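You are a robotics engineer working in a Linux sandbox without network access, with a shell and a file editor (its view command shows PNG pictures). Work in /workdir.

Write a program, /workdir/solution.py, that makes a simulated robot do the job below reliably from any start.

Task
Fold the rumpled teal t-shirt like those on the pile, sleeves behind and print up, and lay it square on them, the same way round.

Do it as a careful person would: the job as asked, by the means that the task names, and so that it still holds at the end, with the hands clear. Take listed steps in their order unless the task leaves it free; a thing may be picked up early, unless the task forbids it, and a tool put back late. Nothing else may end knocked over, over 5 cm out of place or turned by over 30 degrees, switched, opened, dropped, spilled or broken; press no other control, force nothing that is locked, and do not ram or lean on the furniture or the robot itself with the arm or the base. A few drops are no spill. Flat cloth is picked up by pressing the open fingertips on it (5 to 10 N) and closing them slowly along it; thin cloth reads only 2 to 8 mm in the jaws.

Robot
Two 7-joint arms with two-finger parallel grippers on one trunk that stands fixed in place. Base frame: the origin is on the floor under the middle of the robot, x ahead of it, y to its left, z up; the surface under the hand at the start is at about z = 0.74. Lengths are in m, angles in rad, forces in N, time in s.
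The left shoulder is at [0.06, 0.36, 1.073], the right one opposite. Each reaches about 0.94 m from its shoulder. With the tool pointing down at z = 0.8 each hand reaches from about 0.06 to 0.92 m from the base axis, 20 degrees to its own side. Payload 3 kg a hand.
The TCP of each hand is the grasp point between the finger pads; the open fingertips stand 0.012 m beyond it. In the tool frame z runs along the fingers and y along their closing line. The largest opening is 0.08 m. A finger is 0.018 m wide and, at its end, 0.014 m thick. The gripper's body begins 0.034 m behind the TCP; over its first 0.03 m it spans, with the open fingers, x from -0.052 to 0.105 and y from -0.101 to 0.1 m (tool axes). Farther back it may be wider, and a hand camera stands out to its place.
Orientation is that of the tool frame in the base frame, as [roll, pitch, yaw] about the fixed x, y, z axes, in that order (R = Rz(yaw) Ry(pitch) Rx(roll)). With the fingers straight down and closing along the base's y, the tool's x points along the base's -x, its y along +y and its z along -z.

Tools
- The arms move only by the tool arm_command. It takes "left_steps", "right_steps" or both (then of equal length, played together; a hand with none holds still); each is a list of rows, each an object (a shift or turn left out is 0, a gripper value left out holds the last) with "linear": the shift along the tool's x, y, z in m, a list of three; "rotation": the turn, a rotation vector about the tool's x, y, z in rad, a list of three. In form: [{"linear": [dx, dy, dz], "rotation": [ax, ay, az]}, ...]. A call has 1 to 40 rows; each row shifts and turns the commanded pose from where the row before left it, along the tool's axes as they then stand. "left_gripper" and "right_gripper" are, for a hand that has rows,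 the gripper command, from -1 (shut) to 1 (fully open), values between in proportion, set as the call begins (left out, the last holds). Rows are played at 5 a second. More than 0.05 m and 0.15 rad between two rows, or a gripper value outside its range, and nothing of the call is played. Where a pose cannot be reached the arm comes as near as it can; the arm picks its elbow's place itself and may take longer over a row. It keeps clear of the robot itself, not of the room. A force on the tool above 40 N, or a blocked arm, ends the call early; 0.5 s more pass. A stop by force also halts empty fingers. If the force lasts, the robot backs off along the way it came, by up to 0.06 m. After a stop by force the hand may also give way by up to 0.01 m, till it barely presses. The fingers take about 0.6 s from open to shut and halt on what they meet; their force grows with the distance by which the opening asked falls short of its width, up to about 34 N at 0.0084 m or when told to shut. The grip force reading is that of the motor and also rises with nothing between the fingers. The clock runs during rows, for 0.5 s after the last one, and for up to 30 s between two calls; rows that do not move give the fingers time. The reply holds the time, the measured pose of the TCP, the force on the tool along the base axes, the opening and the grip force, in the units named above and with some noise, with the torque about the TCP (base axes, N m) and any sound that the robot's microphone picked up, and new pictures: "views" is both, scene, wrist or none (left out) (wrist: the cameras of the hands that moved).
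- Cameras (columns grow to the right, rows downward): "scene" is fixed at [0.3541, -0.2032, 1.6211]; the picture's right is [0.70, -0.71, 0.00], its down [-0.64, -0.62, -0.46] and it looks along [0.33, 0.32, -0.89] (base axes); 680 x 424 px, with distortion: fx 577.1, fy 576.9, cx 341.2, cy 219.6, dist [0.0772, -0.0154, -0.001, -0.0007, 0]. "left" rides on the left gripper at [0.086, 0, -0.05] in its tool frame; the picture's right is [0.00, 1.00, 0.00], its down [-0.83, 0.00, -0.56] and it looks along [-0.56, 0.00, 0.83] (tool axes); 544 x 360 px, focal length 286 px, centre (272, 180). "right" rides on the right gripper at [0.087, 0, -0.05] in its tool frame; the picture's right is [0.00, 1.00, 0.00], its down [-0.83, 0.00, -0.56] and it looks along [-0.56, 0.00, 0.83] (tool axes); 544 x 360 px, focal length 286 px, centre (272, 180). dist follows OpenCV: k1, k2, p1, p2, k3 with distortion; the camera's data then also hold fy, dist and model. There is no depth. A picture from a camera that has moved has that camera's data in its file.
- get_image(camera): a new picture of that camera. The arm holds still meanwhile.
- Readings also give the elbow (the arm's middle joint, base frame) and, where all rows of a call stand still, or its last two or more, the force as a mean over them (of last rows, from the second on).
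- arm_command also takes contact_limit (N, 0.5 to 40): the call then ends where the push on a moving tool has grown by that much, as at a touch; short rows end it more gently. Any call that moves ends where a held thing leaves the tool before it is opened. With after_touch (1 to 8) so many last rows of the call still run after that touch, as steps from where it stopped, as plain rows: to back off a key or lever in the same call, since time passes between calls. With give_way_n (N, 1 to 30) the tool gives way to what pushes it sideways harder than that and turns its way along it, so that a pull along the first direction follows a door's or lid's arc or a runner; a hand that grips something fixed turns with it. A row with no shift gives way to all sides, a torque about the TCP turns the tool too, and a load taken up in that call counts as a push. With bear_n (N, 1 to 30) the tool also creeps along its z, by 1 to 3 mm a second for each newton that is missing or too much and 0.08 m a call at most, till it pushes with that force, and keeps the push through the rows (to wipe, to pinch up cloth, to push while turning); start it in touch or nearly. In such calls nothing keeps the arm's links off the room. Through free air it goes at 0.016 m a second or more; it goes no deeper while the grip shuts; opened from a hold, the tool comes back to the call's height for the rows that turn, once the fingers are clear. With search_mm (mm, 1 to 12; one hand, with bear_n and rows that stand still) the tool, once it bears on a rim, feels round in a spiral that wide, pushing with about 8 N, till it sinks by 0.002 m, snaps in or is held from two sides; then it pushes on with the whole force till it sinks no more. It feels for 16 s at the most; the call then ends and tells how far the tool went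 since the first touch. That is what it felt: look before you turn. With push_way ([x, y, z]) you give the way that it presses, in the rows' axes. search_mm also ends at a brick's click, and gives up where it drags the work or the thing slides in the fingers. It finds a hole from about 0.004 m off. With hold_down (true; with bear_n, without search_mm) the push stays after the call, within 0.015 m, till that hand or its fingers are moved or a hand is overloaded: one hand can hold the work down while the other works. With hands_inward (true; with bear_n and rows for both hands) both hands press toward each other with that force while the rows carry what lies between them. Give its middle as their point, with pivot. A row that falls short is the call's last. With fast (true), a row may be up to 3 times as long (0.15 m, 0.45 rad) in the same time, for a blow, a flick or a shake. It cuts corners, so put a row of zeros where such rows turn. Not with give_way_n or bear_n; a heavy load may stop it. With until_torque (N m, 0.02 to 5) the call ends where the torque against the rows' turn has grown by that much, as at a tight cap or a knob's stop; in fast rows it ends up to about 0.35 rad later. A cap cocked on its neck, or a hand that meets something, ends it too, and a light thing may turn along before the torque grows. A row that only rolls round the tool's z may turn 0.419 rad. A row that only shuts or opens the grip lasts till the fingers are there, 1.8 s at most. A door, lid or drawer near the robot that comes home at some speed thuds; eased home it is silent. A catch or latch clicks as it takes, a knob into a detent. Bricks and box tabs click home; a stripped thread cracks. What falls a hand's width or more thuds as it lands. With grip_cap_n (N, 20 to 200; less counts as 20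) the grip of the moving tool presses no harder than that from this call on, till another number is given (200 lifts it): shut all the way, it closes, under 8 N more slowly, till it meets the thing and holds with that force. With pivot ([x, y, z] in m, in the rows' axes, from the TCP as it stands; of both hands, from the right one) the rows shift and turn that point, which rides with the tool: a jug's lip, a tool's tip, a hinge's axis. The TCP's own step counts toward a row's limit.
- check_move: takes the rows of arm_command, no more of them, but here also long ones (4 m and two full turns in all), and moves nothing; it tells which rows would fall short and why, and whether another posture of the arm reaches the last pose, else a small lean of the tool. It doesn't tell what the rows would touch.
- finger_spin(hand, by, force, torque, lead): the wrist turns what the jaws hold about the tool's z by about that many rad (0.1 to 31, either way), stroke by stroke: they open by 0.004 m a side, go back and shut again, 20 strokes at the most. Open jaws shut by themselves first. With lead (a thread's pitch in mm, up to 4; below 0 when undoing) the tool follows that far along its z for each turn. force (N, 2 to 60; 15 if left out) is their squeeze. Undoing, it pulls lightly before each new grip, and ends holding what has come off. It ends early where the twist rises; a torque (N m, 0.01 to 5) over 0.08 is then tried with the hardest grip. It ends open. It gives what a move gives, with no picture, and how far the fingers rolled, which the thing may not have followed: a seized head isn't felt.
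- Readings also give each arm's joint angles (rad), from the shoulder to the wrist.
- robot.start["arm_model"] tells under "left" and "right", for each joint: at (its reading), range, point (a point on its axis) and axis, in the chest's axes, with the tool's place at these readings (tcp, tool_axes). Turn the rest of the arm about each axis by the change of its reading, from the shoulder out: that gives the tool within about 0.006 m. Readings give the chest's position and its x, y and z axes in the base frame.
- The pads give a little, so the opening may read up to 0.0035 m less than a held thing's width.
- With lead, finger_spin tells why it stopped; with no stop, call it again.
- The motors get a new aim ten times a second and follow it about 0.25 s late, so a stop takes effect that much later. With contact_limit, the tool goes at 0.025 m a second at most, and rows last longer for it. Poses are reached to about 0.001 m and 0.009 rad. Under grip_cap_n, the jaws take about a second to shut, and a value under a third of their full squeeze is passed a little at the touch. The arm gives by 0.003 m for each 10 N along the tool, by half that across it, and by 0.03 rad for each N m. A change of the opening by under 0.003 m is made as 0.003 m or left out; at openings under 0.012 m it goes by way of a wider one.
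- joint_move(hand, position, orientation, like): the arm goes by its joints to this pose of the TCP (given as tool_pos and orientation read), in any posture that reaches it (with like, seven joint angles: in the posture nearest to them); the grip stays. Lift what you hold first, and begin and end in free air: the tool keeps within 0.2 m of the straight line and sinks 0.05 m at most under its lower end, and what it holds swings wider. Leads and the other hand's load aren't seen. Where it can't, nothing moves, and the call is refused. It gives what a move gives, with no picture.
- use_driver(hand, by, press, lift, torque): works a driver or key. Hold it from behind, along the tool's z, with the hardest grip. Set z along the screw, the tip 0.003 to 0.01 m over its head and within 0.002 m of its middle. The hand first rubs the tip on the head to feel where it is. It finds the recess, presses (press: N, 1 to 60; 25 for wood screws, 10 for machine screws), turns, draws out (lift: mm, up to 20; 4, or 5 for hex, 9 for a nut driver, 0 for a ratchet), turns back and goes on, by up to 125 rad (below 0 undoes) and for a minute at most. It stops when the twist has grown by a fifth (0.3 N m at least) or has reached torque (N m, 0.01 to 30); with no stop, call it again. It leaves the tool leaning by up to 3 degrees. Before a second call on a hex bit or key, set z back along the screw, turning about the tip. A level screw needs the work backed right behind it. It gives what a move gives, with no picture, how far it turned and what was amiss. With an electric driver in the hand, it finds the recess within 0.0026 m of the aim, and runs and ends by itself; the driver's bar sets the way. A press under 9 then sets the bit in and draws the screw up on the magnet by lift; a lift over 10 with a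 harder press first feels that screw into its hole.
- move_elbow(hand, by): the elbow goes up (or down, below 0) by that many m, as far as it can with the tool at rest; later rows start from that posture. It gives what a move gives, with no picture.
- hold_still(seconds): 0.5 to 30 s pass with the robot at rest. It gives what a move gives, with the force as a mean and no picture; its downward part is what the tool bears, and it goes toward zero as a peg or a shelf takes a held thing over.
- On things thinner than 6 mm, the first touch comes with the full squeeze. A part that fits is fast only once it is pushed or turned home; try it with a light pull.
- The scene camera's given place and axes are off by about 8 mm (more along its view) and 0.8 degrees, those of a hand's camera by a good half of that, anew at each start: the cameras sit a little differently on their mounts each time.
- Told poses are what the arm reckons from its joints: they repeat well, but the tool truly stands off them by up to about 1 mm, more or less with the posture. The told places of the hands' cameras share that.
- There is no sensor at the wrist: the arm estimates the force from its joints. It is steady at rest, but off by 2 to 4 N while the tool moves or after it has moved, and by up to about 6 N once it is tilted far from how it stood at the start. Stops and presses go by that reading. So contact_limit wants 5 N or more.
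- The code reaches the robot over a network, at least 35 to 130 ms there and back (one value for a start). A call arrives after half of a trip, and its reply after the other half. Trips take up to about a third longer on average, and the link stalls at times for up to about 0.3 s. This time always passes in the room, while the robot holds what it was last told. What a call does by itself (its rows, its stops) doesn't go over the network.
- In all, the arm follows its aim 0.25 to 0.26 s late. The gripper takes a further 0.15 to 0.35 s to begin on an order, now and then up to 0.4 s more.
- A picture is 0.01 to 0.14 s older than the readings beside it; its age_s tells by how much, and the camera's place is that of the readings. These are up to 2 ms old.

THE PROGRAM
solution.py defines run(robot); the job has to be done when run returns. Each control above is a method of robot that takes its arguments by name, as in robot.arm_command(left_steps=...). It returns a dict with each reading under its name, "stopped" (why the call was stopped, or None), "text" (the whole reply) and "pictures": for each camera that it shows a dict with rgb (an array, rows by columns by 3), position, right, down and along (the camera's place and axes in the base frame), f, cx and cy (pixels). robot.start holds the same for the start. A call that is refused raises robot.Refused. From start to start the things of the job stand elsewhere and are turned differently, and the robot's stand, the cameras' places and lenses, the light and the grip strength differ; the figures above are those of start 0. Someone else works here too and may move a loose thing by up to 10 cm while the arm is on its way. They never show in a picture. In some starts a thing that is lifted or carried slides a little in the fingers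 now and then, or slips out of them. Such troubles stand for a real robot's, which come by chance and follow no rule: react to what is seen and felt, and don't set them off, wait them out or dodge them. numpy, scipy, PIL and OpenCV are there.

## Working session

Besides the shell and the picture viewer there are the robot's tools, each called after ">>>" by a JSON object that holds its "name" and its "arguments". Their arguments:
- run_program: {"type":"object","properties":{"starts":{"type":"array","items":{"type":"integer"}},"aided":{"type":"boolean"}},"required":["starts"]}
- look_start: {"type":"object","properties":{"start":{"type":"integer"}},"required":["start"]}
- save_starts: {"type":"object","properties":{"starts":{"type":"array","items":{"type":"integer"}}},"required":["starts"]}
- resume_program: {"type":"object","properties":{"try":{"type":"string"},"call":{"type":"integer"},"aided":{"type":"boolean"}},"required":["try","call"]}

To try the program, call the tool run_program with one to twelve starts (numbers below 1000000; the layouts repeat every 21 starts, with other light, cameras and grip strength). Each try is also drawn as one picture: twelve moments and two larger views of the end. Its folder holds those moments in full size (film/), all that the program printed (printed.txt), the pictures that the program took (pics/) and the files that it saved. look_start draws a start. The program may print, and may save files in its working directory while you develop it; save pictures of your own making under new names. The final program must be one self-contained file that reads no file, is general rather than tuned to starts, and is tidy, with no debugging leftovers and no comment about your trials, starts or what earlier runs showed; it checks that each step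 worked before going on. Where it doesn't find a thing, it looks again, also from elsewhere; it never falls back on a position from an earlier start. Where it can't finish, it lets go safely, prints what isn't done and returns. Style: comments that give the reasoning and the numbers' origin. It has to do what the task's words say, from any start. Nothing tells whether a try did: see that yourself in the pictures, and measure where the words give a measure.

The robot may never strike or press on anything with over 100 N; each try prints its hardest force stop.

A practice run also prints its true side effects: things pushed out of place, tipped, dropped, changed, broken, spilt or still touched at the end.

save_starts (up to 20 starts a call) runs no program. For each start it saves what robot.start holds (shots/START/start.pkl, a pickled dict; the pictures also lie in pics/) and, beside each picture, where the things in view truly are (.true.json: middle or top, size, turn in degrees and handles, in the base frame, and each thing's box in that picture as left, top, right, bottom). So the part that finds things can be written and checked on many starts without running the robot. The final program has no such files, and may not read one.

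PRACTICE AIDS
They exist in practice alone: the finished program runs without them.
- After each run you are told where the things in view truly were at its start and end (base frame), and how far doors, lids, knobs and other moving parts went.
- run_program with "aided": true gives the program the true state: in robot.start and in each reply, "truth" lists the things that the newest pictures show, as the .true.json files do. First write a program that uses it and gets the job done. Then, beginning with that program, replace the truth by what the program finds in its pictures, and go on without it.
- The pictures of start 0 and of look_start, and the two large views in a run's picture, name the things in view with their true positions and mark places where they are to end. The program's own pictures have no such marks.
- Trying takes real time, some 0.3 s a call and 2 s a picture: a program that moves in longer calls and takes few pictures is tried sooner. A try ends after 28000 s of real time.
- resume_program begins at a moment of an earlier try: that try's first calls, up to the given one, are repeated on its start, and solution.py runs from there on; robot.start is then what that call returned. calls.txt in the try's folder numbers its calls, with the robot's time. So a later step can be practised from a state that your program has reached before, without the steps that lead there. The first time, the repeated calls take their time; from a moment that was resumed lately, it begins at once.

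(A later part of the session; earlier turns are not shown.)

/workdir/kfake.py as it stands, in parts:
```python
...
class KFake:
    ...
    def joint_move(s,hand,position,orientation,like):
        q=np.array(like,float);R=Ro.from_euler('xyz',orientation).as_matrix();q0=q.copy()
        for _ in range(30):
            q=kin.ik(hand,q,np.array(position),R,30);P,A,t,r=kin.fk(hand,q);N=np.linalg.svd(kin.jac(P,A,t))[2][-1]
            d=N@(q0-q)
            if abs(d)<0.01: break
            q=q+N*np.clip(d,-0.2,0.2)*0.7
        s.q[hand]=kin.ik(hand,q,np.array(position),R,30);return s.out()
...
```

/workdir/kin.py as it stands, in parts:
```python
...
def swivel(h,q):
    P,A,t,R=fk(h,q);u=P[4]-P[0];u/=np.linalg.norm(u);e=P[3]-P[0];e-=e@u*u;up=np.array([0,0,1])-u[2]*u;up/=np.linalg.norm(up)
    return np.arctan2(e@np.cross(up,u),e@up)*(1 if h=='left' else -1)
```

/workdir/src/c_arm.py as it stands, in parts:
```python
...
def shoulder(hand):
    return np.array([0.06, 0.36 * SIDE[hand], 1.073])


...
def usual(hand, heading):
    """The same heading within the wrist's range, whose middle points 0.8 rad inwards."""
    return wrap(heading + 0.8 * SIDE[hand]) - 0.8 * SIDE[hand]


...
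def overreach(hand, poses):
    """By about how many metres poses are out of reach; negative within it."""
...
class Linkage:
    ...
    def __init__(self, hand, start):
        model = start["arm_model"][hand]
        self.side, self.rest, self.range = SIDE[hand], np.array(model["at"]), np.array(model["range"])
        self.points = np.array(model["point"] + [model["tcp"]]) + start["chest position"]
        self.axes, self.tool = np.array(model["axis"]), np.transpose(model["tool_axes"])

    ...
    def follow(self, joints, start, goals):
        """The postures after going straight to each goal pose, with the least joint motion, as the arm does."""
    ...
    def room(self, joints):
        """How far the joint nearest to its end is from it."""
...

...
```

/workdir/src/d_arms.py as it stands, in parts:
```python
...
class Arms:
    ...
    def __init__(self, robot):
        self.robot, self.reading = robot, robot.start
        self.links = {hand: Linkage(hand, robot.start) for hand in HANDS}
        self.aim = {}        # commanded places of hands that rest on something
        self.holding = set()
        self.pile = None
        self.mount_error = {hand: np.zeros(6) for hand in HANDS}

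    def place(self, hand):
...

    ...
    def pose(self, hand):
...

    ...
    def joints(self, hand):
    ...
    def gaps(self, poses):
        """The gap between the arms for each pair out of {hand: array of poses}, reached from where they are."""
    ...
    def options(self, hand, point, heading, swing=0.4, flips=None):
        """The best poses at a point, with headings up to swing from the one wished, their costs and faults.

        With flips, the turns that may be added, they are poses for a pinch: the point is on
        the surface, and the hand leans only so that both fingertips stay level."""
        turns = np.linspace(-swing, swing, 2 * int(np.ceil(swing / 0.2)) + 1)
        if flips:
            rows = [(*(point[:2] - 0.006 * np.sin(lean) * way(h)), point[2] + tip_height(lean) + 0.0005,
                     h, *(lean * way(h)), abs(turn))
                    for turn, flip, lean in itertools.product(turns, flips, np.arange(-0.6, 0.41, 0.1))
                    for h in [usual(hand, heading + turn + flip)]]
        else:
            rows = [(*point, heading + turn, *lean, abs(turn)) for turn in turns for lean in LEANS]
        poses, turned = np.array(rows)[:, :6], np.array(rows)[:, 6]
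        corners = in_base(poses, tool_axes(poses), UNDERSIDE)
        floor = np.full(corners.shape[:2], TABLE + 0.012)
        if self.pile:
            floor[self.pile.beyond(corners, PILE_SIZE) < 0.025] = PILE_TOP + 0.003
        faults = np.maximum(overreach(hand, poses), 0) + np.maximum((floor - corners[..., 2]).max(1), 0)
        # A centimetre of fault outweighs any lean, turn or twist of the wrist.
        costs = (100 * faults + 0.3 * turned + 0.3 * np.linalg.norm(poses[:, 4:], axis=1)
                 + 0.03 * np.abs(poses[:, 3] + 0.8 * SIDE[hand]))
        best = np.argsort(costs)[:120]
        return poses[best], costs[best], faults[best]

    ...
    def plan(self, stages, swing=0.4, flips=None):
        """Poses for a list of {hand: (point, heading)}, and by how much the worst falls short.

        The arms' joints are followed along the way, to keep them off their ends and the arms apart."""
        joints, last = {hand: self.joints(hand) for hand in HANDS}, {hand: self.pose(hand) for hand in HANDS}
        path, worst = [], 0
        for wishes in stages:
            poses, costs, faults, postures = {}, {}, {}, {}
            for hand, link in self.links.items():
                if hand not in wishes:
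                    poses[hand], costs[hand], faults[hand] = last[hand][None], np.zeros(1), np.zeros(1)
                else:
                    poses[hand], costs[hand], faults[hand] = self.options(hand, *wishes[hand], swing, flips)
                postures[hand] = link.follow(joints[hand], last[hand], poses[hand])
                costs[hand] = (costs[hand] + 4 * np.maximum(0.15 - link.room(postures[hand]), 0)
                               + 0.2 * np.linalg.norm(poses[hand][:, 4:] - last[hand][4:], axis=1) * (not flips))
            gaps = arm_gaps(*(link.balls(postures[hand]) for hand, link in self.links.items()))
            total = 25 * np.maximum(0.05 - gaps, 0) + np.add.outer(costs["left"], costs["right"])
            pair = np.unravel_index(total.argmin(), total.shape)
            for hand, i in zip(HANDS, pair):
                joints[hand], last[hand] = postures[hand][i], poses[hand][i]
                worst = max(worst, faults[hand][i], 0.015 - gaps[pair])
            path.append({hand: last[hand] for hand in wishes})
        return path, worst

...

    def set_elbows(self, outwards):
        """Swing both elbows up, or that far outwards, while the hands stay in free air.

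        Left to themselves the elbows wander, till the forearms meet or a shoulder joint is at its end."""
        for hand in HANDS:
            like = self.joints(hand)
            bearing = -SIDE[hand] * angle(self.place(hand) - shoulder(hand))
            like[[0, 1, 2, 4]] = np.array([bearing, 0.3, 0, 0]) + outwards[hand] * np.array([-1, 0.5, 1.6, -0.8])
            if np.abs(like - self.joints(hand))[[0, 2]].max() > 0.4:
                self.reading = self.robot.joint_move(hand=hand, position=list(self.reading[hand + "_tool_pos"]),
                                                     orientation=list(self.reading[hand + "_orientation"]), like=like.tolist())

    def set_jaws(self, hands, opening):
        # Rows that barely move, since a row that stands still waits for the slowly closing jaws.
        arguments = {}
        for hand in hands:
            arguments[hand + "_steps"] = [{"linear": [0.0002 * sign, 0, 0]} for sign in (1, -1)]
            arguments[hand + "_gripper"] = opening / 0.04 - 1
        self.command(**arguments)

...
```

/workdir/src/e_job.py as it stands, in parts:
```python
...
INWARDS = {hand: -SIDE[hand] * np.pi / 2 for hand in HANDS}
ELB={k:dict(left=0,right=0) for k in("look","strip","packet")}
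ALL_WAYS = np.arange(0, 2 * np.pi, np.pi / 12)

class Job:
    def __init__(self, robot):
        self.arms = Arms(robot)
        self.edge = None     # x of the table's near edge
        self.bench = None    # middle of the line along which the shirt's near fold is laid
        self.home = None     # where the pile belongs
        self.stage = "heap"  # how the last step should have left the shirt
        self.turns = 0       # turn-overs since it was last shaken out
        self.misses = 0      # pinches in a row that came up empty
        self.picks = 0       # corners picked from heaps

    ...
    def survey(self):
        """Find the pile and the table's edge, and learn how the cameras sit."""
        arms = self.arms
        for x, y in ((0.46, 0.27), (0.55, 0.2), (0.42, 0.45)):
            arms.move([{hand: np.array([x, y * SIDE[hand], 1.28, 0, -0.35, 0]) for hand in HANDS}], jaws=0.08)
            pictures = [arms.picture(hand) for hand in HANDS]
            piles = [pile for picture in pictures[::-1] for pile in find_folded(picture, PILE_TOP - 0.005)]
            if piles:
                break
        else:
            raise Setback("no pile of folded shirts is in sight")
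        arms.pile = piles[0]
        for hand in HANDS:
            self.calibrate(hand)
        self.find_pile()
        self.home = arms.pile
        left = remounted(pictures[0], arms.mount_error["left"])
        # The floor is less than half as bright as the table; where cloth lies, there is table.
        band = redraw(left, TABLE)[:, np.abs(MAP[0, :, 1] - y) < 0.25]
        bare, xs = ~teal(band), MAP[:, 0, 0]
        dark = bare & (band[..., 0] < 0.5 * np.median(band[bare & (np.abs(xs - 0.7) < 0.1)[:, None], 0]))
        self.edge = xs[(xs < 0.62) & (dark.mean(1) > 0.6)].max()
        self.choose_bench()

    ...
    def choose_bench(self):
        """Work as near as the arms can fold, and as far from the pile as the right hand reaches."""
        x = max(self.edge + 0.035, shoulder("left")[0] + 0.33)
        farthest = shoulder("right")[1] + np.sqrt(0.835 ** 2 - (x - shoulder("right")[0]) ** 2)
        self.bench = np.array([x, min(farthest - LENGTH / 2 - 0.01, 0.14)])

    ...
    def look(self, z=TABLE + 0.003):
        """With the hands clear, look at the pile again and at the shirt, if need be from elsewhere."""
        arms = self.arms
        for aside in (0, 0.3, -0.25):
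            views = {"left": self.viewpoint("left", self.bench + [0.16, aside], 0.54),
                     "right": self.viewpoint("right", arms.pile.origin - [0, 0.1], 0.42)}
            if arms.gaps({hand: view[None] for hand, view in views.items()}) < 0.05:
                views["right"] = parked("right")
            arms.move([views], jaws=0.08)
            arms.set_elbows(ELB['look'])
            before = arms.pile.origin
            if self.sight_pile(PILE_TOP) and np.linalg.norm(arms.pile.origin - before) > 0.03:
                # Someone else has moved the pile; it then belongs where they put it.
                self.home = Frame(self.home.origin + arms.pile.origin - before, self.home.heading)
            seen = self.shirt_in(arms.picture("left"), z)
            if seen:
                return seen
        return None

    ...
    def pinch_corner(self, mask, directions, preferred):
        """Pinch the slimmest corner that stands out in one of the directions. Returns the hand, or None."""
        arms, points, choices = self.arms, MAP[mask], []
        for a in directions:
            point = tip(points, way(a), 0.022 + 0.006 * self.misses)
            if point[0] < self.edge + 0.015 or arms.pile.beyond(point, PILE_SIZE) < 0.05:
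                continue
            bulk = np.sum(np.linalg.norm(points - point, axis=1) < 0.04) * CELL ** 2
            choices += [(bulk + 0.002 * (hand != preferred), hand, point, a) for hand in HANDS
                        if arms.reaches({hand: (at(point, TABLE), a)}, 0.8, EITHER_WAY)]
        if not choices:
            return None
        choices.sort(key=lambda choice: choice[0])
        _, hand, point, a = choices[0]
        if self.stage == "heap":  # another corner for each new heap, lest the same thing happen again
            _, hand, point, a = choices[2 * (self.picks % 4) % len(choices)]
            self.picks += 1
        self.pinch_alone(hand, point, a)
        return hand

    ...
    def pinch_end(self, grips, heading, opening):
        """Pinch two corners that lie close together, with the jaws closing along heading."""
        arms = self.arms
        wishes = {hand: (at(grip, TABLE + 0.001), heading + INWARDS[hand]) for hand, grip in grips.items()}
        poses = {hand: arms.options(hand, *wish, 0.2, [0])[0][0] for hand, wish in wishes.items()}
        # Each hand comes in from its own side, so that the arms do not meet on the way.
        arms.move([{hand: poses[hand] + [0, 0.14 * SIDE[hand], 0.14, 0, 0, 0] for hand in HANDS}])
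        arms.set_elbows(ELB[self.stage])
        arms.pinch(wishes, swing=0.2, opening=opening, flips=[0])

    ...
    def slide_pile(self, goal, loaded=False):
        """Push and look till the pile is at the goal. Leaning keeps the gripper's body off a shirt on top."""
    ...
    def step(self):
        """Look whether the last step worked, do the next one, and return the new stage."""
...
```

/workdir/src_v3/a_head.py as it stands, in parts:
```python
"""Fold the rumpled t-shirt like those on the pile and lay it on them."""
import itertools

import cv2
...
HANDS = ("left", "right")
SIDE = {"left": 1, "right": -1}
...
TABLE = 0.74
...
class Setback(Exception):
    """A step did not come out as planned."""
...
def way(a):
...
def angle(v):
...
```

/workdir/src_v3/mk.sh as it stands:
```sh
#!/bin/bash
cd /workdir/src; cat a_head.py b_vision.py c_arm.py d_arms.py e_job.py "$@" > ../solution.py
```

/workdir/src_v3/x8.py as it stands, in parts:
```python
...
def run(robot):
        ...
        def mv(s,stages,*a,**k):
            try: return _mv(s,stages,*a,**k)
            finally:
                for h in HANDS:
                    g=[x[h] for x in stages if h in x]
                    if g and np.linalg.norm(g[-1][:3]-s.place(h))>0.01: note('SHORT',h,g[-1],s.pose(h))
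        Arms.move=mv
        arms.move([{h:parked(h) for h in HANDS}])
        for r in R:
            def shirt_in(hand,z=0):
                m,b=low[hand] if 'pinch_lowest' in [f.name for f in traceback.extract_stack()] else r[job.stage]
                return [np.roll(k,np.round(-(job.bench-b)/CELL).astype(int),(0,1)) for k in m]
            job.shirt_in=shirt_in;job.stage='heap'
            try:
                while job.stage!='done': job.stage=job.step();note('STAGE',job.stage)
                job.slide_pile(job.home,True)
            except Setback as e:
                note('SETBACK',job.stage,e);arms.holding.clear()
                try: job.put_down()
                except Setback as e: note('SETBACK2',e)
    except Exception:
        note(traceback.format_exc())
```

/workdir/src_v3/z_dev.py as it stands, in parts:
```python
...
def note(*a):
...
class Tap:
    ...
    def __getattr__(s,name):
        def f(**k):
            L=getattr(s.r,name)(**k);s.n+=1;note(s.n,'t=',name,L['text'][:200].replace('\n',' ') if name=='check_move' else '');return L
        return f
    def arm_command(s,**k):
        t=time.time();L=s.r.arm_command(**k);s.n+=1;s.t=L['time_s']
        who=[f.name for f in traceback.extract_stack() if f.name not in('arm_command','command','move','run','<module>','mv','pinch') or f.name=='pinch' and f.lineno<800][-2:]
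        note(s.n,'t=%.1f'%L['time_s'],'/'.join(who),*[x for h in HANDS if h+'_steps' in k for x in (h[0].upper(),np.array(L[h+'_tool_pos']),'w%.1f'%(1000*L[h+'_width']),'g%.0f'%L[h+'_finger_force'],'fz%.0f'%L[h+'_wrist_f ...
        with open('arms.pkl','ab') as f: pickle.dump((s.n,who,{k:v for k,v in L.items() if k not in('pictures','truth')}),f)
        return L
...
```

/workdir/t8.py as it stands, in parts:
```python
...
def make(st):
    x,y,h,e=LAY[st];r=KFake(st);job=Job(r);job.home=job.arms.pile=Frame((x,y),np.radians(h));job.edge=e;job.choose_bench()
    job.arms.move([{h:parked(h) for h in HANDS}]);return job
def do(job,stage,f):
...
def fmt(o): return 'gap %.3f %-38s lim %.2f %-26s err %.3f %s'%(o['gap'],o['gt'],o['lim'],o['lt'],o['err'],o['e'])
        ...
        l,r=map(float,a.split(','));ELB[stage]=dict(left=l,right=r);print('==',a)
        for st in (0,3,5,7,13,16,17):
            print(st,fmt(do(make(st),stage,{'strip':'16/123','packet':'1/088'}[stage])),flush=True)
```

```bash
cd /workdir; cat > t9.py <<'E'
from t8 import *
for st in (16,2,3):
  for l,r in ((0.7,0),(0.7,0.5),(1,0),(1.3,0)):
    ELB['strip']=dict(left=l,right=r);job=make(st);arms=job.arms
    def pinch(w,**k):
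        print(st,l,r,job.bench,{h:w[h][0][:2] for h in w},[round(kin.swivel(h,arms.joints(h)),2) for h in HANDS])
        (p,),f=arms.plan([w],0.2,[0]);print('   plan',p['left'][3:],p['right'][3:],f)
        h=w['left'][1];L=np.array([[*w['left'][0][:2],0.755,usual('left',h),*(a*way(h))] for a in (0,.1,.2,.3,.4)])
        h=w['right'][1];R=np.array([[*w['right'][0][:2],0.755,usual('right',h),*(a*way(h))] for a in (.2,.3,.4,.5,.6)])
        print('   ',arms.gaps(dict(left=L,right=R)).round(3).tolist());print('   ',overreach('left',L),overreach('right',R),*[arms.links[h].room(arms.links[h].follow(arms.joints(h),arms.pose(h),P)) for h,P in zip(HANDS,(L,R))])
        raise Setback()
    arms.pinch=pinch;do(job,'strip','16/123')
E
python t9.py
```

```text
16 0.7 0 [0.515 0.11 ] {'left': array([ 0.686, -0.091]), 'right': array([ 0.535, -0.083])} [np.float64(0.59), np.float64(-0.0)]
   plan [-3.032  0.     0.   ] [0.11  0.298 0.033] 0.017730549
    [[-0.023000000044703484, -0.003000000026077032, 0.014000000432133675, 0.027000000700354576, 0.04100000113248825], [-0.004000000189989805, 0.017000000923871994, 0.03500000014901161, 0.04800000041723251, 0.06199999898672104], [-0.0020000000949949026, 0.017999999225139618, 0.03799999877810478, 0.05700000002980232, 0.07800000160932541], [0.017999999225139618, 0.03700000047683716, 0.057999998331069946, 0.07699999958276749, 0.09399999678134918], [0.02500000037252903, 0.04399999976158142, 0.06499999761581421, 0.08399999886751175, 0.10100000351667404]]
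    [-0.007  0.007  0.023  0.039  0.056] [-0.042 -0.024 -0.007  0.01   0.025] [0.417 0.342 0.198 0.246 0.232] [0.672 0.533 0.394 0.258 0.133]
16 0.7 0.5 [0.515 0.11 ] {'left': array([ 0.686, -0.091]), 'right': array([ 0.535, -0.083])} [np.float64(0.59), np.float64(0.12)]
   plan [-3.032  0.     0.   ] [0.11  0.298 0.033] 0.017729312
    [[-0.023000000044703484, -0.003000000026077032, 0.014000000432133675, 0.0020000000949949026, -0.003000000026077032], [-0.004000000189989805, 0.017000000923871994, 0.03200000151991844, 0.009999999776482582, 0.004999999888241291], [-0.0020000000949949026, 0.017999999225139618, 0.039000000804662704, 0.020999999716877937, 0.004000000189989805], [0.017999999225139618, 0.03700000047683716, 0.057999998331069946, 0.03700000047683716, 0.01899999938905239], [0.02500000037252903, 0.04399999976158142, 0.06499999761581421, 0.04699999839067459, 0.026000000536441803]]
    [-0.007  0.007  0.023  0.039  0.056] [-0.042 -0.024 -0.007  0.01   0.025] [0.417 0.342 0.198 0.246 0.232] [ 0.805  0.647  0.202 -0.292 -1.112]
16 1 0 [0.515 0.11 ] {'left': array([ 0.686, -0.091]), 'right': array([ 0.535, -0.083])} [np.float64(0.87), np.float64(-0.0)]
   plan [-3.032  0.     0.   ] [0.11  0.298 0.033] 0.015130579
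    [[-0.019999999552965164, -0.0010000000474974513, 0.01600000075995922, 0.028999999165534973, 0.0430000014603138], [-0.0020000000949949026, 0.017999999225139618, 0.035999998450279236, 0.04899999871850014, 0.06199999898672104], [0.0020000000949949026, 0.020999999716877937, 0.039000000804662704, 0.057999998331069946, 0.07800000160932541], [0.02199999988079071, 0.04100000113248825, 0.05999999865889549, 0.07800000160932541, 0.09399999678134918], [0.03099999949336052, 0.05000000074505806, 0.07000000029802322, 0.08799999952316284, 0.10100000351667404]]
    [-0.007  0.007  0.023  0.039  0.056] [-0.042 -0.024 -0.007  0.01   0.025] [0.315 0.255 0.146 0.183 0.194] [0.672 0.533 0.394 0.258 0.133]
16 1.3 0 [0.515 0.11 ] {'left': array([ 0.686, -0.091]), 'right': array([ 0.535, -0.083])} [np.float64(1.16), np.float64(-0.0)]
   plan [-3.032  0.     0.   ] [0.11  0.298 0.033] 0.013249463
    [[-0.017999999225139618, 0.0010000000474974513, 0.017999999225139618, 0.03099999949336052, 0.04399999976158142], [-0.0010000000474974513, 0.01899999938905239, 0.03700000047683716, 0.05000000074505806, 0.06300000101327896], [0.004999999888241291, 0.02199999988079071, 0.039000000804662704, 0.057999998331069946, 0.07800000160932541], [0.02500000037252903, 0.0430000014603138, 0.05999999865889549, 0.07800000160932541, 0.09399999678134918], [0.03500000014901161, 0.054999999701976776, 0.07400000095367432, 0.09000000357627869, 0.10300000011920929]]
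    [-0.007  0.007  0.023  0.039  0.056] [-0.042 -0.024 -0.007  0.01   0.025] [0.2   0.159 0.092 0.116 0.133] [0.672 0.533 0.394 0.258 0.133]
2 0.7 0 [0.465 0.14 ] {'left': array([ 0.636, -0.061]), 'right': array([ 0.485, -0.053])} [np.float64(0.5), np.float64(-0.0)]
   plan [-3.032 -0.298 -0.033] [0.11  0.298 0.033] 0
    [[-0.01600000075995922, 0.003000000026077032, 0.01899999938905239, 0.032999999821186066, 0.06300000101327896], [0.0010000000474974513, 0.020999999716877937, 0.03799999877810478, 0.052000001072883606, 0.08100000023841858], [0.020999999716877937, 0.041999999433755875, 0.05900000035762787, 0.0729999989271164, 0.10000000149011612], [0.0430000014603138, 0.06400000303983688, 0.07999999821186066, 0.09399999678134918, 0.11999999731779099], [0.057999998331069946, 0.08100000023841858, 0.10100000351667404, 0.11500000208616257, 0.13899999856948853]]
    [-0.065 -0.05  -0.035 -0.018 -0.002] [-0.037 -0.02  -0.004  0.012  0.027] [0.618 0.572 0.52  0.46  0.387] [0.64  0.511 0.379 0.245 0.066]
2 0.7 0.5 [0.465 0.14 ] {'left': array([ 0.636, -0.061]), 'right': array([ 0.485, -0.053])} [np.float64(0.5), np.float64(0.04)]
   plan [-3.032 -0.298 -0.033] [0.11  0.298 0.033] 0
    [[-0.01600000075995922, 0.003000000026077032, 0.01899999938905239, -0.027000000700354576, -0.03500000014901161], [0.0010000000474974513, 0.020999999716877937, 0.027000000700354576, -0.017000000923871994, -0.019999999552965164], [0.020999999716877937, 0.041999999433755875, 0.03799999877810478, -0.0, -0.0020000000949949026], [0.0430000014603138, 0.06400000303983688, 0.05400000140070915, 0.019999999552965164, 0.009999999776482582], [0.057999998331069946, 0.08100000023841858, 0.07199999690055847, 0.041999999433755875, 0.020999999716877937]]
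    [-0.065 -0.05  -0.035 -0.018 -0.002] [-0.037 -0.02  -0.004  0.012  0.027] [0.618 0.572 0.52  0.46  0.387] [ 0.731  0.439 -0.016 -0.825 -2.175]
2 1 0 [0.465 0.14 ] {'left': array([ 0.636, -0.061]), 'right': array([ 0.485, -0.053])} [np.float64(0.76), np.float64(-0.0)]
   plan [-3.032 -0.298 -0.033] [0.11  0.298 0.033] 0
    [[-0.008999999612569809, 0.00800000037997961, 0.024000000208616257, 0.03799999877810478, 0.0689999982714653], [0.004999999888241291, 0.026000000536441803, 0.041999999433755875, 0.0560000017285347, 0.08500000089406967], [0.024000000208616257, 0.04500000178813934, 0.061000000685453415, 0.07500000298023224, 0.10300000011920929], [0.04500000178813934, 0.06599999964237213, 0.08100000023841858, 0.0949999988079071, 0.12099999934434891], [0.06400000303983688, 0.0860000029206276, 0.10100000351667404, 0.11500000208616257, 0.14100000262260437]]
    [-0.065 -0.05  -0.035 -0.018 -0.002] [-0.037 -0.02  -0.004  0.012  0.027] [0.495 0.453 0.408 0.358 0.3  ] [0.64  0.511 0.379 0.245 0.066]
2 1.3 0 [0.465 0.14 ] {'left': array([ 0.636, -0.061]), 'right': array([ 0.485, -0.053])} [np.float64(1.03), np.float64(-0.0)]
   plan [-3.032 -0.199 -0.022] [0.11  0.298 0.033] 0
    [[-0.004999999888241291, 0.013000000268220901, 0.02800000086426735, 0.041999999433755875, 0.0729999989271164], [0.008999999612569809, 0.028999999165534973, 0.04500000178813934, 0.05900000035762787, 0.08799999952316284], [0.027000000700354576, 0.04800000041723251, 0.06300000101327896, 0.07699999958276749, 0.10499999672174454], [0.04699999839067459, 0.06800000369548798, 0.0820000022649765, 0.09600000083446503, 0.12300000339746475], [0.06800000369548798, 0.08900000154972076, 0.10199999809265137, 0.11599999666213989, 0.1420000046491623]]
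    [-0.065 -0.05  -0.035 -0.018 -0.002] [-0.037 -0.02  -0.004  0.012  0.027] [0.355 0.321 0.285 0.248 0.206] [0.64  0.511 0.379 0.245 0.066]
3 0.7 0 [0.39 0.14] {'left': array([ 0.56 , -0.061]), 'right': array([ 0.409, -0.053])} [np.float64(0.39), np.float64(-0.02)]
   plan [-2.832 -0.286 -0.092] [0.11  0.298 0.033] 0
    [[-0.004000000189989805, 0.013000000268220901, 0.03099999949336052, 0.029999999329447746, 0.03099999949336052], [0.008999999612569809, 0.02800000086426735, 0.04800000041723251, 0.04899999871850014, 0.03799999877810478], [0.026000000536441803, 0.04699999839067459, 0.06700000166893005, 0.0689999982714653, 0.050999999046325684], [0.04600000008940697, 0.06700000166893005, 0.08699999749660492, 0.09000000357627869, 0.06700000166893005], [0.06800000369548798, 0.08900000154972076, 0.1080000028014183, 0.1120000034570694, 0.0860000029206276]]
    [-0.102 -0.102 -0.096 -0.08  -0.064] [-0.023 -0.008  0.008  0.023  0.036] [0.773 0.73  0.685 0.637 0.586] [ 0.546  0.411  0.274 -0.125 -0.484]
3 0.7 0.5 [0.39 0.14] {'left': array([ 0.56 , -0.061]), 'right': array([ 0.409, -0.053])} [np.float64(0.39), np.float64(-0.08)]
   plan [-2.832 -0.286 -0.092] [0.11  0.199 0.022] 0
    [[-0.004000000189989805, 0.014999999664723873, -0.006000000052154064, 0.04100000113248825, 0.04100000113248825], [0.008999999612569809, 0.029999999329447746, -0.004000000189989805, 0.04800000041723251, 0.04800000041723251], [0.026000000536441803, 0.04600000008940697, 0.004999999888241291, 0.05999999865889549, 0.05999999865889549], [0.04600000008940697, 0.057999998331069946, 0.019999999552965164, 0.07500000298023224, 0.07599999755620956], [0.06800000369548798, 0.0729999989271164, 0.03799999877810478, 0.09399999678134918, 0.09399999678134918]]
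    [-0.102 -0.102 -0.096 -0.08  -0.064] [-0.023 -0.008  0.008  0.023  0.036] [0.773 0.73  0.685 0.637 0.586] [ 0.506  0.107 -0.561 -0.337 -0.346]
3 1 0 [0.39 0.14] {'left': array([ 0.56 , -0.061]), 'right': array([ 0.409, -0.053])} [np.float64(0.63), np.float64(-0.02)]
   plan [-2.832 -0.286 -0.092] [0.11  0.199 0.022] 0
    [[0.004999999888241291, 0.02199999988079071, 0.03799999877810478, 0.03700000047683716, 0.041999999433755875], [0.017000000923871994, 0.035999998450279236, 0.05299999937415123, 0.05400000140070915, 0.04899999871850014], [0.03200000151991844, 0.052000001072883606, 0.07100000232458115, 0.0729999989271164, 0.05999999865889549], [0.050999999046325684, 0.07100000232458115, 0.09000000357627869, 0.09300000220537186, 0.07400000095367432], [0.07100000232458115, 0.09099999815225601, 0.10999999940395355, 0.11500000208616257, 0.09200000017881393]]
    [-0.102 -0.102 -0.096 -0.08  -0.064] [-0.023 -0.008  0.008  0.023  0.036] [0.653 0.61  0.565 0.521 0.475] [ 0.546  0.411  0.274 -0.125 -0.484]
3 1.3 0 [0.39 0.14] {'left': array([ 0.56 , -0.061]), 'right': array([ 0.409, -0.053])} [np.float64(0.88), np.float64(-0.02)]
   plan [-2.832 -0.286 -0.092] [0.11  0.199 0.022] 0
    [[0.012000000104308128, 0.02800000086426735, 0.0430000014603138, 0.041999999433755875, 0.04899999871850014], [0.023000000044703484, 0.04100000113248825, 0.057999998331069946, 0.057999998331069946, 0.0560000017285347], [0.03799999877810478, 0.05700000002980232, 0.07500000298023224, 0.07599999755620956, 0.06700000166893005], [0.054999999701976776, 0.07500000298023224, 0.09300000220537186, 0.09600000083446503, 0.07999999821186066], [0.07500000298023224, 0.09300000220537186, 0.1120000034570694, 0.11699999868869781, 0.09700000286102295]]
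    [-0.102 -0.102 -0.096 -0.08  -0.064] [-0.023 -0.008  0.008  0.023  0.036] [0.513 0.474 0.435 0.396 0.357] [ 0.546  0.411  0.274 -0.125 -0.484]
```

```bash
cd /workdir; python - <<'E'
def edit(p,*pairs):
    s=open(p).read()
    for a,b in pairs:
        assert s.count(a)==1,a
        s=s.replace(a,b)
    open(p,'w').write(s)
edit('src/d_arms.py',
("        self.pile = None\n","        self.pile = None     # its frame, with the heading towards the collar\n        self.edge = 0        # x of the table's near edge\n"),
("np.arange(-0.6, 0.41, 0.1)","np.arange(-0.6, 0.51, 0.1)"),
("floor = np.full(corners.shape[:2], TABLE + 0.012)","floor = np.where(corners[..., 0] > self.edge - 0.015, TABLE + 0.012, 0)"),
("total = 25 * np.maximum(0.05 - gaps, 0) +","total = 25 * np.maximum(0.05 - gaps, 0) + 100 * np.maximum(0.02 - gaps, 0) +"))
edit('src/c_arm.py',
("        self.points = np.array(","        self.range[5, 0] = 0.05  # with the tool in line with the forearm, the wrist would spin\n        self.points = np.array("))
s=open('src/e_job.py').read()
s=s.replace("        self.edge = None     # x of the table's near edge\n","").replace("self.edge = xs","arms.edge = xs").replace("max(self.edge + 0.035, shoulder(\"left\")[0] + 0.33)","max(self.arms.edge + 0.035, shoulder(\"left\")[0] + 0.37)").replace("self.edge + 0.015","arms.edge + 0.015")
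open('src/e_job.py','w').write(s)
E
grep -n "\.edge" src/[d-e]*.py; sed -i 's/job.edge/job.arms.edge/g' t8.py src/x8.py src/x6.py
sed -i 's/for st in (0,3,5,7,13,16,17):/for st in (0,1,3,5,6,7,13,15,16,17):/' t8.py
export OMP_NUM_THREADS=1 OPENBLAS_NUM_THREADS=1; (python t8.py strip 0.7,0 > /tmp/a.txt &  python t8.py packet 0.7,0 > /tmp/b.txt; wait); cat /tmp/a.txt /tmp/b.txt
```

```text
src/d_arms.py:16:        self.edge = 0        # x of the table's near edge
src/d_arms.py:59:        floor = np.where(corners[..., 0] > self.edge - 0.015, TABLE + 0.012, 0)
src/e_job.py:54:        arms.edge = xs[(xs < 0.62) & (dark.mean(1) > 0.6)].max()
src/e_job.py:94:        x = max(self.arms.edge + 0.035, shoulder("left")[0] + 0.37)
src/e_job.py:151:            if point[0] < arms.edge + 0.015 or arms.pile.beyond(point, PILE_SIZE) < 0.05:
== 0.7,0
0 gap 0.040 pinch_end/pinch:drum2-l7_2             lim 0.46 pinch_end/pinch:l2         err 0.000 
1 gap 0.043 pinch_end/pinch:drum2-l7_2             lim 0.39 fold_in_half/pinch_end:r4  err 0.000 
3 gap 0.044 pinch_end/pinch:drum2-l7_2             lim 0.39 fold_in_half/pinch_end:r4  err 0.000 
5 gap 0.035 pinch_end/pinch:drum2-l7_2             lim 0.36 pinch_end/pinch:l2         err 0.000 
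6 gap 0.043 pinch_end/pinch:drum2-l7_2             lim 0.39 fold_in_half/pinch_end:r4  err 0.000 
7 gap 0.043 pinch_end/pinch:drum2-l7_2             lim 0.39 fold_in_half/pinch_end:r4  err 0.000 
13 gap 0.043 pinch_end/pinch:drum2-l7_2             lim 0.39 fold_in_half/pinch_end:r4  err 0.000 
15 gap 0.042 pinch_end/pinch:drum2-l7_2             lim 0.49 pinch_end/pinch:l2         err 0.000 
16 gap 0.035 pinch_end/pinch:drum2-l7_2             lim 0.36 pinch_end/pinch:l2         err 0.000 
17 gap 0.043 pinch_end/pinch:drum2-l7_2             lim 0.39 fold_in_half/pinch_end:r4  err 0.000 
== 0.7,0
0 gap 0.034 pinch_end/pinch:drum2-l7_2             lim 0.50 stack/pinch_end:l4         err 0.000 
1 gap 0.035 pinch_end/pinch:drum2-l7_2             lim 0.45 stack/brush_off:r4         err 0.000 
3 gap 0.030 stack/carry:drum2-drum2                lim 0.27 stack/brush_off:r4         err 0.000 
5 gap 0.039 stack/carry:drum2-drum2                lim 0.52 stack/pinch_end:l4         err 0.000 
6 gap 0.034 pinch_end/pinch:drum2-l7_2             lim 0.18 stack/brush_off:r4         err 0.000 
7 gap 0.034 pinch_end/pinch:drum2-l7_2             lim 0.48 stack/pinch_end:l4         err 0.000 
13 gap 0.035 pinch_end/pinch:drum2-l7_2             lim 0.32 stack/brush_off:r4         err 0.000 
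15 gap 0.034 pinch_end/pinch:drum2-l7_2             lim 0.50 stack/pinch_end:l4         err 0.000 
16 gap 0.034 pinch_end/pinch:drum2-l7_2             lim 0.52 stack/pinch_end:l4         err 0.000 
17 gap 0.030 stack/carry:drum2-drum2                lim 0.48 stack/pinch_end:l4         err 0.000 
```

```bash
cd /workdir; cat > ed.py <<'E'
def edit(p,*pairs):
    p='/workdir/src/'+p;s=open(p).read()
    for a,b in pairs:
        assert s.count(a)==1,(s.count(a),a)
        s=s.replace(a,b)
    open(p,'w').write(s)
def between(p,a,b,new):
    p='/workdir/src/'+p;s=open(p).read();i=s.index(a);j=s.index(b,i) if b else len(s)
    open(p,'w').write(s[:i]+new+s[j:])
E
python - <<'E'
from ed import *
between('d_arms.py','    def set_elbows','    def set_jaws','''    def set_elbow(self, hand, outwards=0.0):
        """Swing the elbow straight up, or about that many rad outwards, with the hand in free air.

        Left to themselves the elbows wander, till the forearms meet or a shoulder joint is at its end."""
        like = self.joints(hand)
        bearing = -SIDE[hand] * angle(self.place(hand) - shoulder(hand))
        like[[0, 1, 2, 4]] = np.array([bearing, 0.3, 0, 0]) + outwards * np.array([-1, 0.5, 1.6, -0.8])
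        if np.abs(like - self.joints(hand))[[0, 2]].max() > 0.45:
            # If it is refused, the moves that follow are planned for the posture that the arm has.
            with contextlib.suppress(self.robot.Refused):
                self.reading = self.robot.joint_move(hand=hand, position=self.place(hand).tolist(), like=like.tolist(),
                                                     orientation=list(self.reading[hand + "_orientation"]))

''')
edit('a_head.py',("import itertools\n","import contextlib\nimport itertools\n"))
edit('e_job.py',("            arms.set_elbows(ELB['look'])\n","            for hand in HANDS:\n                arms.set_elbow(hand)\n"),
("        arms.set_elbows(ELB[self.stage])\n","        arms.set_elbow(\"left\", 0.7)  # its forearm has to pass the right wrist\n        arms.set_elbow(\"right\")\n"),
('ELB={k:dict(left=0,right=0) for k in("look","strip","packet")}\n',''))
E
cat > t9.py <<'E'
from t8 import *
R=(dict(heap='6/026',shaken='6/052',turned='6/074',tucked='6/086',strip='6/095',packet='1/088'),dict(heap='0/030',shaken='3/056',turned='16/102',tucked='2/171',strip='2/180',packet='1/088'),dict(heap='2/030',shaken='0/227',tucked='16/114',strip='16/123',packet='1/088'))
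for st in map(int,sys.argv[1:]):
    job=make(st);r=job.arms.robot;jm=r.joint_move;n=[0]
    def j(**k): n[0]+=1;return jm(**k)
    r.joint_move=j
    for c in R:
        for stage,f in c.items():
            o=do(job,stage,f)
            if o['gap']<0.03 or o['lim']<0.12 or o['err']>0.003 or o['e']: print(st,stage,f,fmt(o),flush=True)
    print(st,'joint moves',n[0],'t',r.L['time_s'])
E
export OMP_NUM_THREADS=1 OPENBLAS_NUM_THREADS=1; time (python t9.py 0 1 3 5 6 > /tmp/a.txt &  python t9.py 7 13 15 16 17 > /tmp/b.txt; wait); cat /tmp/a.txt /tmp/b.txt
```

```text
0 joint moves 19 t 448.89999999999947
1 strip 6/095 gap 0.048 fold_in_half/brush_off:thin2-l7_3      lim 0.08 pinch_end/pinch:r7         err 0.000 
1 joint moves 21 t 485.9999999999992
3 packet 1/088 gap 0.027 stack/carry:drum2-drum2                lim 0.26 stack/brush_off:r4         err 0.000 
3 packet 1/088 gap 0.027 stack/carry:drum2-drum2                lim 0.26 stack/brush_off:r4         err 0.000 
3 packet 1/088 gap 0.027 stack/carry:drum2-drum2                lim 0.26 stack/brush_off:r4         err 0.000 
3 joint moves 18 t 481.99999999999926
5 strip 6/095 gap 0.028 pinch_end/pinch:drum2-l7_1             lim 0.16 pinch_end/pinch:r7         err 0.000 
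5 joint moves 16 t 451.6999999999994
6 strip 6/095 gap 0.048 fold_in_half/brush_off:thin2-l7_3      lim 0.11 pinch_end/pinch:r7         err 0.000 
6 joint moves 19 t 500.5999999999991
7 strip 2/180 gap 0.036 fold_in_half/brush_off:thin2-l7_3      lim 0.11 pinch_end/pinch:r7         err 0.000 
7 joint moves 16 t 450.9999999999995
13 joint moves 18 t 483.19999999999925
15 strip 2/180 gap 0.019 pinch_end/pinch:drum2-l7_1             lim -0.01 pinch_end/pinch:r7         err 0.000 
15 strip 16/123 gap 0.038 pinch_end/pinch:drum2-l7_0             lim 0.05 pinch_end/pinch:r7         err 0.000 
15 joint moves 16 t 449.09999999999934
16 strip 6/095 gap 0.028 pinch_end/pinch:drum2-l7_1             lim 0.18 pinch_end/pinch:r7         err 0.000 
16 strip 2/180 gap 0.030 pinch_end/pinch:drum2-l7_2             lim 0.07 pinch_end/pinch:r7         err 0.000 
16 strip 16/123 gap 0.007 pinch_end/pinch:drum2-drum0            lim -0.22 pinch_end/pinch:r7         err 0.000 
16 joint moves 14 t 451.59999999999945
17 strip 2/180 gap 0.035 fold_in_half/brush_off:thin2-l7_3      lim 0.07 pinch_end/pinch:r7         err 0.000 
17 joint moves 17 t 502.1999999999991
real	2m0.539s
user	3m22.287s
sys	0m19.168s
```

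```bash
cd /workdir; cat > t10.py <<'E'
from t8 import *
job=make(16);r=job.arms.robot
for stage,f in (('tucked','16/114'),('strip','16/123'),('packet','1/088'),('tucked','16/114'),('strip','16/123')):
    o=do(job,stage,f);print(stage,fmt(o))
    if stage=='strip':
        k=[i for i,l in enumerate(r.log) if 'pinch_end/pinch' in l['tag']][0]
        for l in r.log[k-1:k+8]: print(l['tag'],l['aim']['right'][0],l['q']['right'].round(2),'%.2f %.2f'%(kin.swivel('left',l['q']['left']),kin.swivel('right',l['q']['right'])),'%.3f'%l['gap'][0])
E
python t10.py
```

```text
tucked gap 0.110 fold_far_side/pinch:drum2-drum2        lim 0.55 step/look:l4               err 0.000 
strip gap 0.035 pinch_end/pinch:drum2-l7_2             lim 0.37 pinch_end/pinch:l2         err 0.000 
fold_in_half/pinch_end [ 0.535 -0.223  0.893] [ 0.27  0.14  0.01  2.42 -0.    0.59  0.17] 0.21 0.00 0.140
pinch_end/pinch [ 0.535 -0.188  0.877] [ 0.34  0.18  0.01  2.45 -0.11  0.43  0.38] 0.59 0.00 0.114
pinch_end/pinch [ 0.534 -0.152  0.86 ] [ 0.46  0.24 -0.06  2.45 -0.29  0.29  0.67] 0.62 -0.01 0.068
pinch_end/pinch [ 0.534 -0.117  0.843] [ 0.66  0.32 -0.22  2.42 -0.53  0.18  1.01] 0.64 -0.07 0.035
pinch_end/pinch [ 0.533 -0.082  0.826] [ 0.93  0.43 -0.44  2.36 -0.73  0.09  1.36] 0.66 -0.18 0.035
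pinch_end/pinch [ 0.533 -0.082  0.802] [ 0.95  0.51 -0.47  2.34 -0.75  0.03  1.41] 0.66 -0.23 0.035
pinch_end/pinch [ 0.533 -0.082  0.778] [ 0.98  0.59 -0.49  2.31 -0.75 -0.02  1.45] 0.67 -0.28 0.035
pinch_end/pinch [ 0.533 -0.082  0.765] [ 0.99  0.63 -0.51  2.3  -0.75 -0.05  1.46] 0.67 -0.30 0.035
pinch_end/pinch [ 0.533 -0.082  0.759] [ 1.    0.66 -0.51  2.29 -0.75 -0.07  1.47] 0.67 -0.32 0.035
packet gap 0.042 stack/carry:drum2-l7_1                 lim 0.52 stack/pinch_end:l4         err 0.000 
tucked gap 0.115 fold_far_side/pinch:drum2-drum2        lim 0.62 fold_far_side/pinch:l2     err 0.000 
strip gap 0.010 pinch_end/pinch:drum2-drum0            lim -0.23 pinch_end/pinch:r7         err 0.000 
fold_in_half/pinch_end [ 0.535 -0.223  0.893] [-0.01  0.14  0.28  2.42 -0.07  0.59  0.22] 0.33 0.04 0.140
pinch_end/pinch [ 0.535 -0.195  0.88 ] [ 0.06  0.18  0.27  2.45 -0.2   0.44  0.43] 0.60 0.05 0.115
pinch_end/pinch [ 0.534 -0.166  0.867] [ 0.17  0.22  0.19  2.46 -0.43  0.31  0.72] 0.62 0.04 0.090
pinch_end/pinch [ 0.534 -0.138  0.853] [ 0.35  0.28  0.03  2.43 -0.73  0.22  1.09] 0.63 0.01 0.052
pinch_end/pinch [ 0.533 -0.11   0.84 ] [ 0.57  0.34 -0.16  2.37 -1.05  0.16  1.5 ] 0.65 -0.05 0.029
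pinch_end/pinch [ 0.532 -0.082  0.826] [ 0.77  0.42 -0.31  2.29 -1.35  0.16  1.92] 0.66 -0.12 0.026
pinch_end/pinch [ 0.532 -0.082  0.802] [ 0.8   0.49 -0.34  2.24 -1.45  0.13  2.05] 0.66 -0.16 0.026
pinch_end/pinch [ 0.532 -0.082  0.778] [ 0.82  0.57 -0.36  2.19 -1.56  0.1   2.18] 0.66 -0.19 0.020
pinch_end/pinch [ 0.532 -0.082  0.765] [ 0.82  0.61 -0.36  2.16 -1.62  0.09  2.25] 0.66 -0.21 0.014
```

```bash
cd /workdir; python - <<'E'
from ed import *
edit('c_arm.py',("        self.range[5, 0] = 0.05  # with the tool in line with the forearm, the wrist would spin\n",""))
edit('e_job.py',('arms.set_elbow("right")','arms.set_elbow("right", RSW)'))
edit('d_arms.py',('.max() > 0.45','.max() > 0.35'))
E
cat > t10.py <<'E'
from t8 import *
for RSW in map(float,sys.argv[1:]):
  for st in (16,15,1):
    job=make(st);r=job.arms.robot
    for stage,f in (('strip','16/123'),('packet','1/088'),('tucked','16/114'),('strip','6/095'),('strip','2/180')):
        o=do(job,stage,f)
        if stage!='tucked':
            l=[l for l in r.log if 'pinch_end/pinch' in l['tag']][-1]
            print(RSW,st,stage,fmt(o),l['q']['right'][4:].round(2),'%.2f'%kin.swivel('right',l['q']['right']),flush=True)
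E
export OMP_NUM_THREADS=1 OPENBLAS_NUM_THREADS=1; time (python t10.py -0.3 > /tmp/a.txt &  python t10.py -0.6 > /tmp/b.txt; wait); cat /tmp/a.txt /tmp/b.txt
```

```text
Traceback (most recent call last):
  File "/workdir/t10.py", line 6, in <module>
    o=do(job,stage,f)
  File "/workdir/t8.py", line 27, in do
    try: job.step();e=''
         ~~~~~~~~^^
  File "<string>", line 1126, in step
  File "<string>", line 969, in fold_in_half
  File "<string>", line 957, in pinch_end
NameError: name 'RSW' is not defined
Traceback (most recent call last):
  File "/workdir/t10.py", line 6, in <module>
    o=do(job,stage,f)
  File "/workdir/t8.py", line 27, in do
    try: job.step();e=''
         ~~~~~~~~^^
  File "<string>", line 1126, in step
  File "<string>", line 969, in fold_in_half
  File "<string>", line 957, in pinch_end
NameError: name 'RSW' is not defined

real	0m1.451s
user	0m2.437s
sys	0m0.317s
```

```bash
cd /workdir; sed -i 's/^  for st in (16,15,1):/  import t8;t8.RSW=RSW\n  for st in (16,15,1):/' t10.py
export OMP_NUM_THREADS=1 OPENBLAS_NUM_THREADS=1; time (python t10.py -0.3 > /tmp/a.txt &  python t10.py -0.6 > /tmp/b.txt; wait); cat /tmp/a.txt /tmp/b.txt
```

```text
-0.3 16 strip gap 0.026 pinch_end/pinch:drum2-l7_0             lim 0.37 pinch_end/pinch:r6         err 0.000  [-0.14 -0.21  1.06] -0.45
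-0.3 16 packet gap 0.039 stack/carry:drum2-drum2                lim 0.52 stack/pinch_end:l4         err 0.000  [-0.03  0.09  1.04] -0.44
-0.3 16 strip gap 0.020 pinch_end/pinch:drum2-l7_0             lim 0.36 pinch_end/pinch:r6         err 0.000  [-0.69 -0.22  1.6 ] -0.55
-0.3 16 strip gap 0.030 pinch_end/pinch:drum2-l7_2             lim 0.39 pinch_end/pinch:r6         err 0.000  [-0.25 -0.19  1.22] -0.49
-0.3 15 strip gap 0.050 fold_in_half/brush_off:drum2-l7_0      lim 0.38 pinch_end/pinch:r6         err 0.000  [-0.22 -0.2   0.92] -0.32
-0.3 15 packet gap 0.034 pinch_end/pinch:drum2-l7_2             lim 0.51 stack/pinch_end:l4         err 0.000  [0.07 0.28 0.92] -0.28
-0.3 15 strip gap 0.024 pinch_end/pinch:drum2-l7_0             lim 0.25 pinch_end/pinch:r7         err 0.000  [-0.81 -0.19  1.83] -0.59
-0.3 15 strip gap 0.035 pinch_end/pinch:drum2-l7_0             lim 0.27 pinch_end/pinch:r7         err 0.000  [-0.77 -0.16  1.8 ] -0.56
-0.3 1 strip gap 0.056 fold_in_half/brush_off:thin2-l7_3      lim 0.38 pinch_end/pinch:r4         err 0.000  [-0.31 -0.11  0.97] -0.23
-0.3 1 packet gap 0.035 pinch_end/pinch:drum2-l7_2             lim 0.40 stack/brush_off:r4         err 0.000  [0.02 0.25 1.  ] -0.27
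-0.3 1 strip gap 0.048 fold_in_half/brush_off:thin2-l7_3      lim 0.35 pinch_end/pinch:r4         err 0.000  [-0.46 -0.13  1.14] -0.26
-0.3 1 strip gap 0.046 fold/carry:drum2-l7_2                  lim 0.37 pinch_end/pinch:r4         err 0.000  [-0.44 -0.11  1.14] -0.25
-0.6 16 strip gap 0.026 pinch_end/pinch:drum2-l7_0             lim 0.37 pinch_end/pinch:r6         err 0.000  [ 0.42 -0.21  0.54] -0.35
-0.6 16 packet gap 0.037 stack/carry:drum2-drum2                lim 0.52 stack/pinch_end:l4         err 0.000  [0.42 0.11 0.69] -0.51
-0.6 16 strip gap 0.020 pinch_end/pinch:drum2-l7_0             lim 0.36 pinch_end/pinch:r6         err 0.000  [ 0.35 -0.21  0.65] -0.38
-0.6 16 strip gap 0.030 pinch_end/pinch:drum2-l7_2             lim 0.39 pinch_end/pinch:r6         err 0.000  [ 0.36 -0.19  0.68] -0.40
-0.6 15 strip gap 0.050 fold_in_half/brush_off:drum2-l7_0      lim 0.38 pinch_end/pinch:r6         err 0.000  [ 0.34 -0.2   0.42] -0.22
-0.6 15 packet gap 0.028 stack/carry:drum2-drum2                lim 0.51 stack/pinch_end:l4         err 0.000  [0.45 0.32 0.65] -0.42
-0.6 15 strip gap 0.024 pinch_end/pinch:drum2-l7_0             lim 0.38 pinch_end/pinch:r6         err 0.000  [-0.01 -0.2   1.11] -0.49
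-0.6 15 strip gap 0.035 pinch_end/pinch:drum2-l7_0             lim 0.39 fold_in_half/brush_off:r2  err 0.000  [ 0.03 -0.17  1.1 ] -0.49
-0.6 1 strip gap 0.056 fold_in_half/brush_off:thin2-l7_3      lim 0.38 pinch_end/pinch:r4         err 0.000  [ 0.21 -0.11  0.53] -0.19
-0.6 1 packet gap 0.014 stack/carry:drum2-drum2                lim 0.38 stack/brush_off:r4         err 0.000  [0.42 0.28 0.72] -0.40
-0.6 1 strip gap 0.048 fold_in_half/brush_off:thin2-l7_3      lim 0.35 pinch_end/pinch:r4         err 0.000  [ 0.06 -0.13  0.69] -0.21
-0.6 1 strip gap 0.046 fold/carry:drum2-l7_2                  lim 0.36 pinch_end/pinch:r4         err 0.000  [ 0.09 -0.12  0.7 ] -0.22
real	0m20.733s
user	0m36.866s
sys	0m3.946s
```

```bash
cd /workdir; python - <<'E'
from ed import *
edit('e_job.py',('arms.set_elbow("right", RSW)','arms.set_elbow("right", -0.35)  # else its wrist spins as the hand leans away'))
edit('x8.py',("for r in R:","for r in R[1:2]:"),("job.slide_pile(job.home,True)","job.stage='strip';r=R[2];job.step();job.stage='packet';job.step()"))
edit('z_dev.py',("note(s.n,'t=',name,L['text'][:200].replace('\\n',' ') if name=='check_move' else '');return L","note(s.n,'t=%.1f'%L.get('time_s',0),name,*([k['hand'],np.round(k['like'],2),np.array(L[k['hand']+'_joint angles']),np.array(L[k['hand']+'_tool_pos'])-k['position'],L['stopped']] if name=='joint_move' else []));return L"),
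("(L['stopped'] or '')[:110],","(L['stopped'] or '')[:110],*[x[x.find('(row'):] for x in L['text'].split('\\n') if 'out of reach' in x],"),
("            L=getattr(s.r,name)(**k);s.n+=1;","            try: L=getattr(s.r,name)(**k)\n            except s.Refused as e: note('REFUSED',name,e);raise\n            s.n+=1;"))
E
cd src; ./mk.sh z_dev.py x8.py
```

```text
(no output)
```

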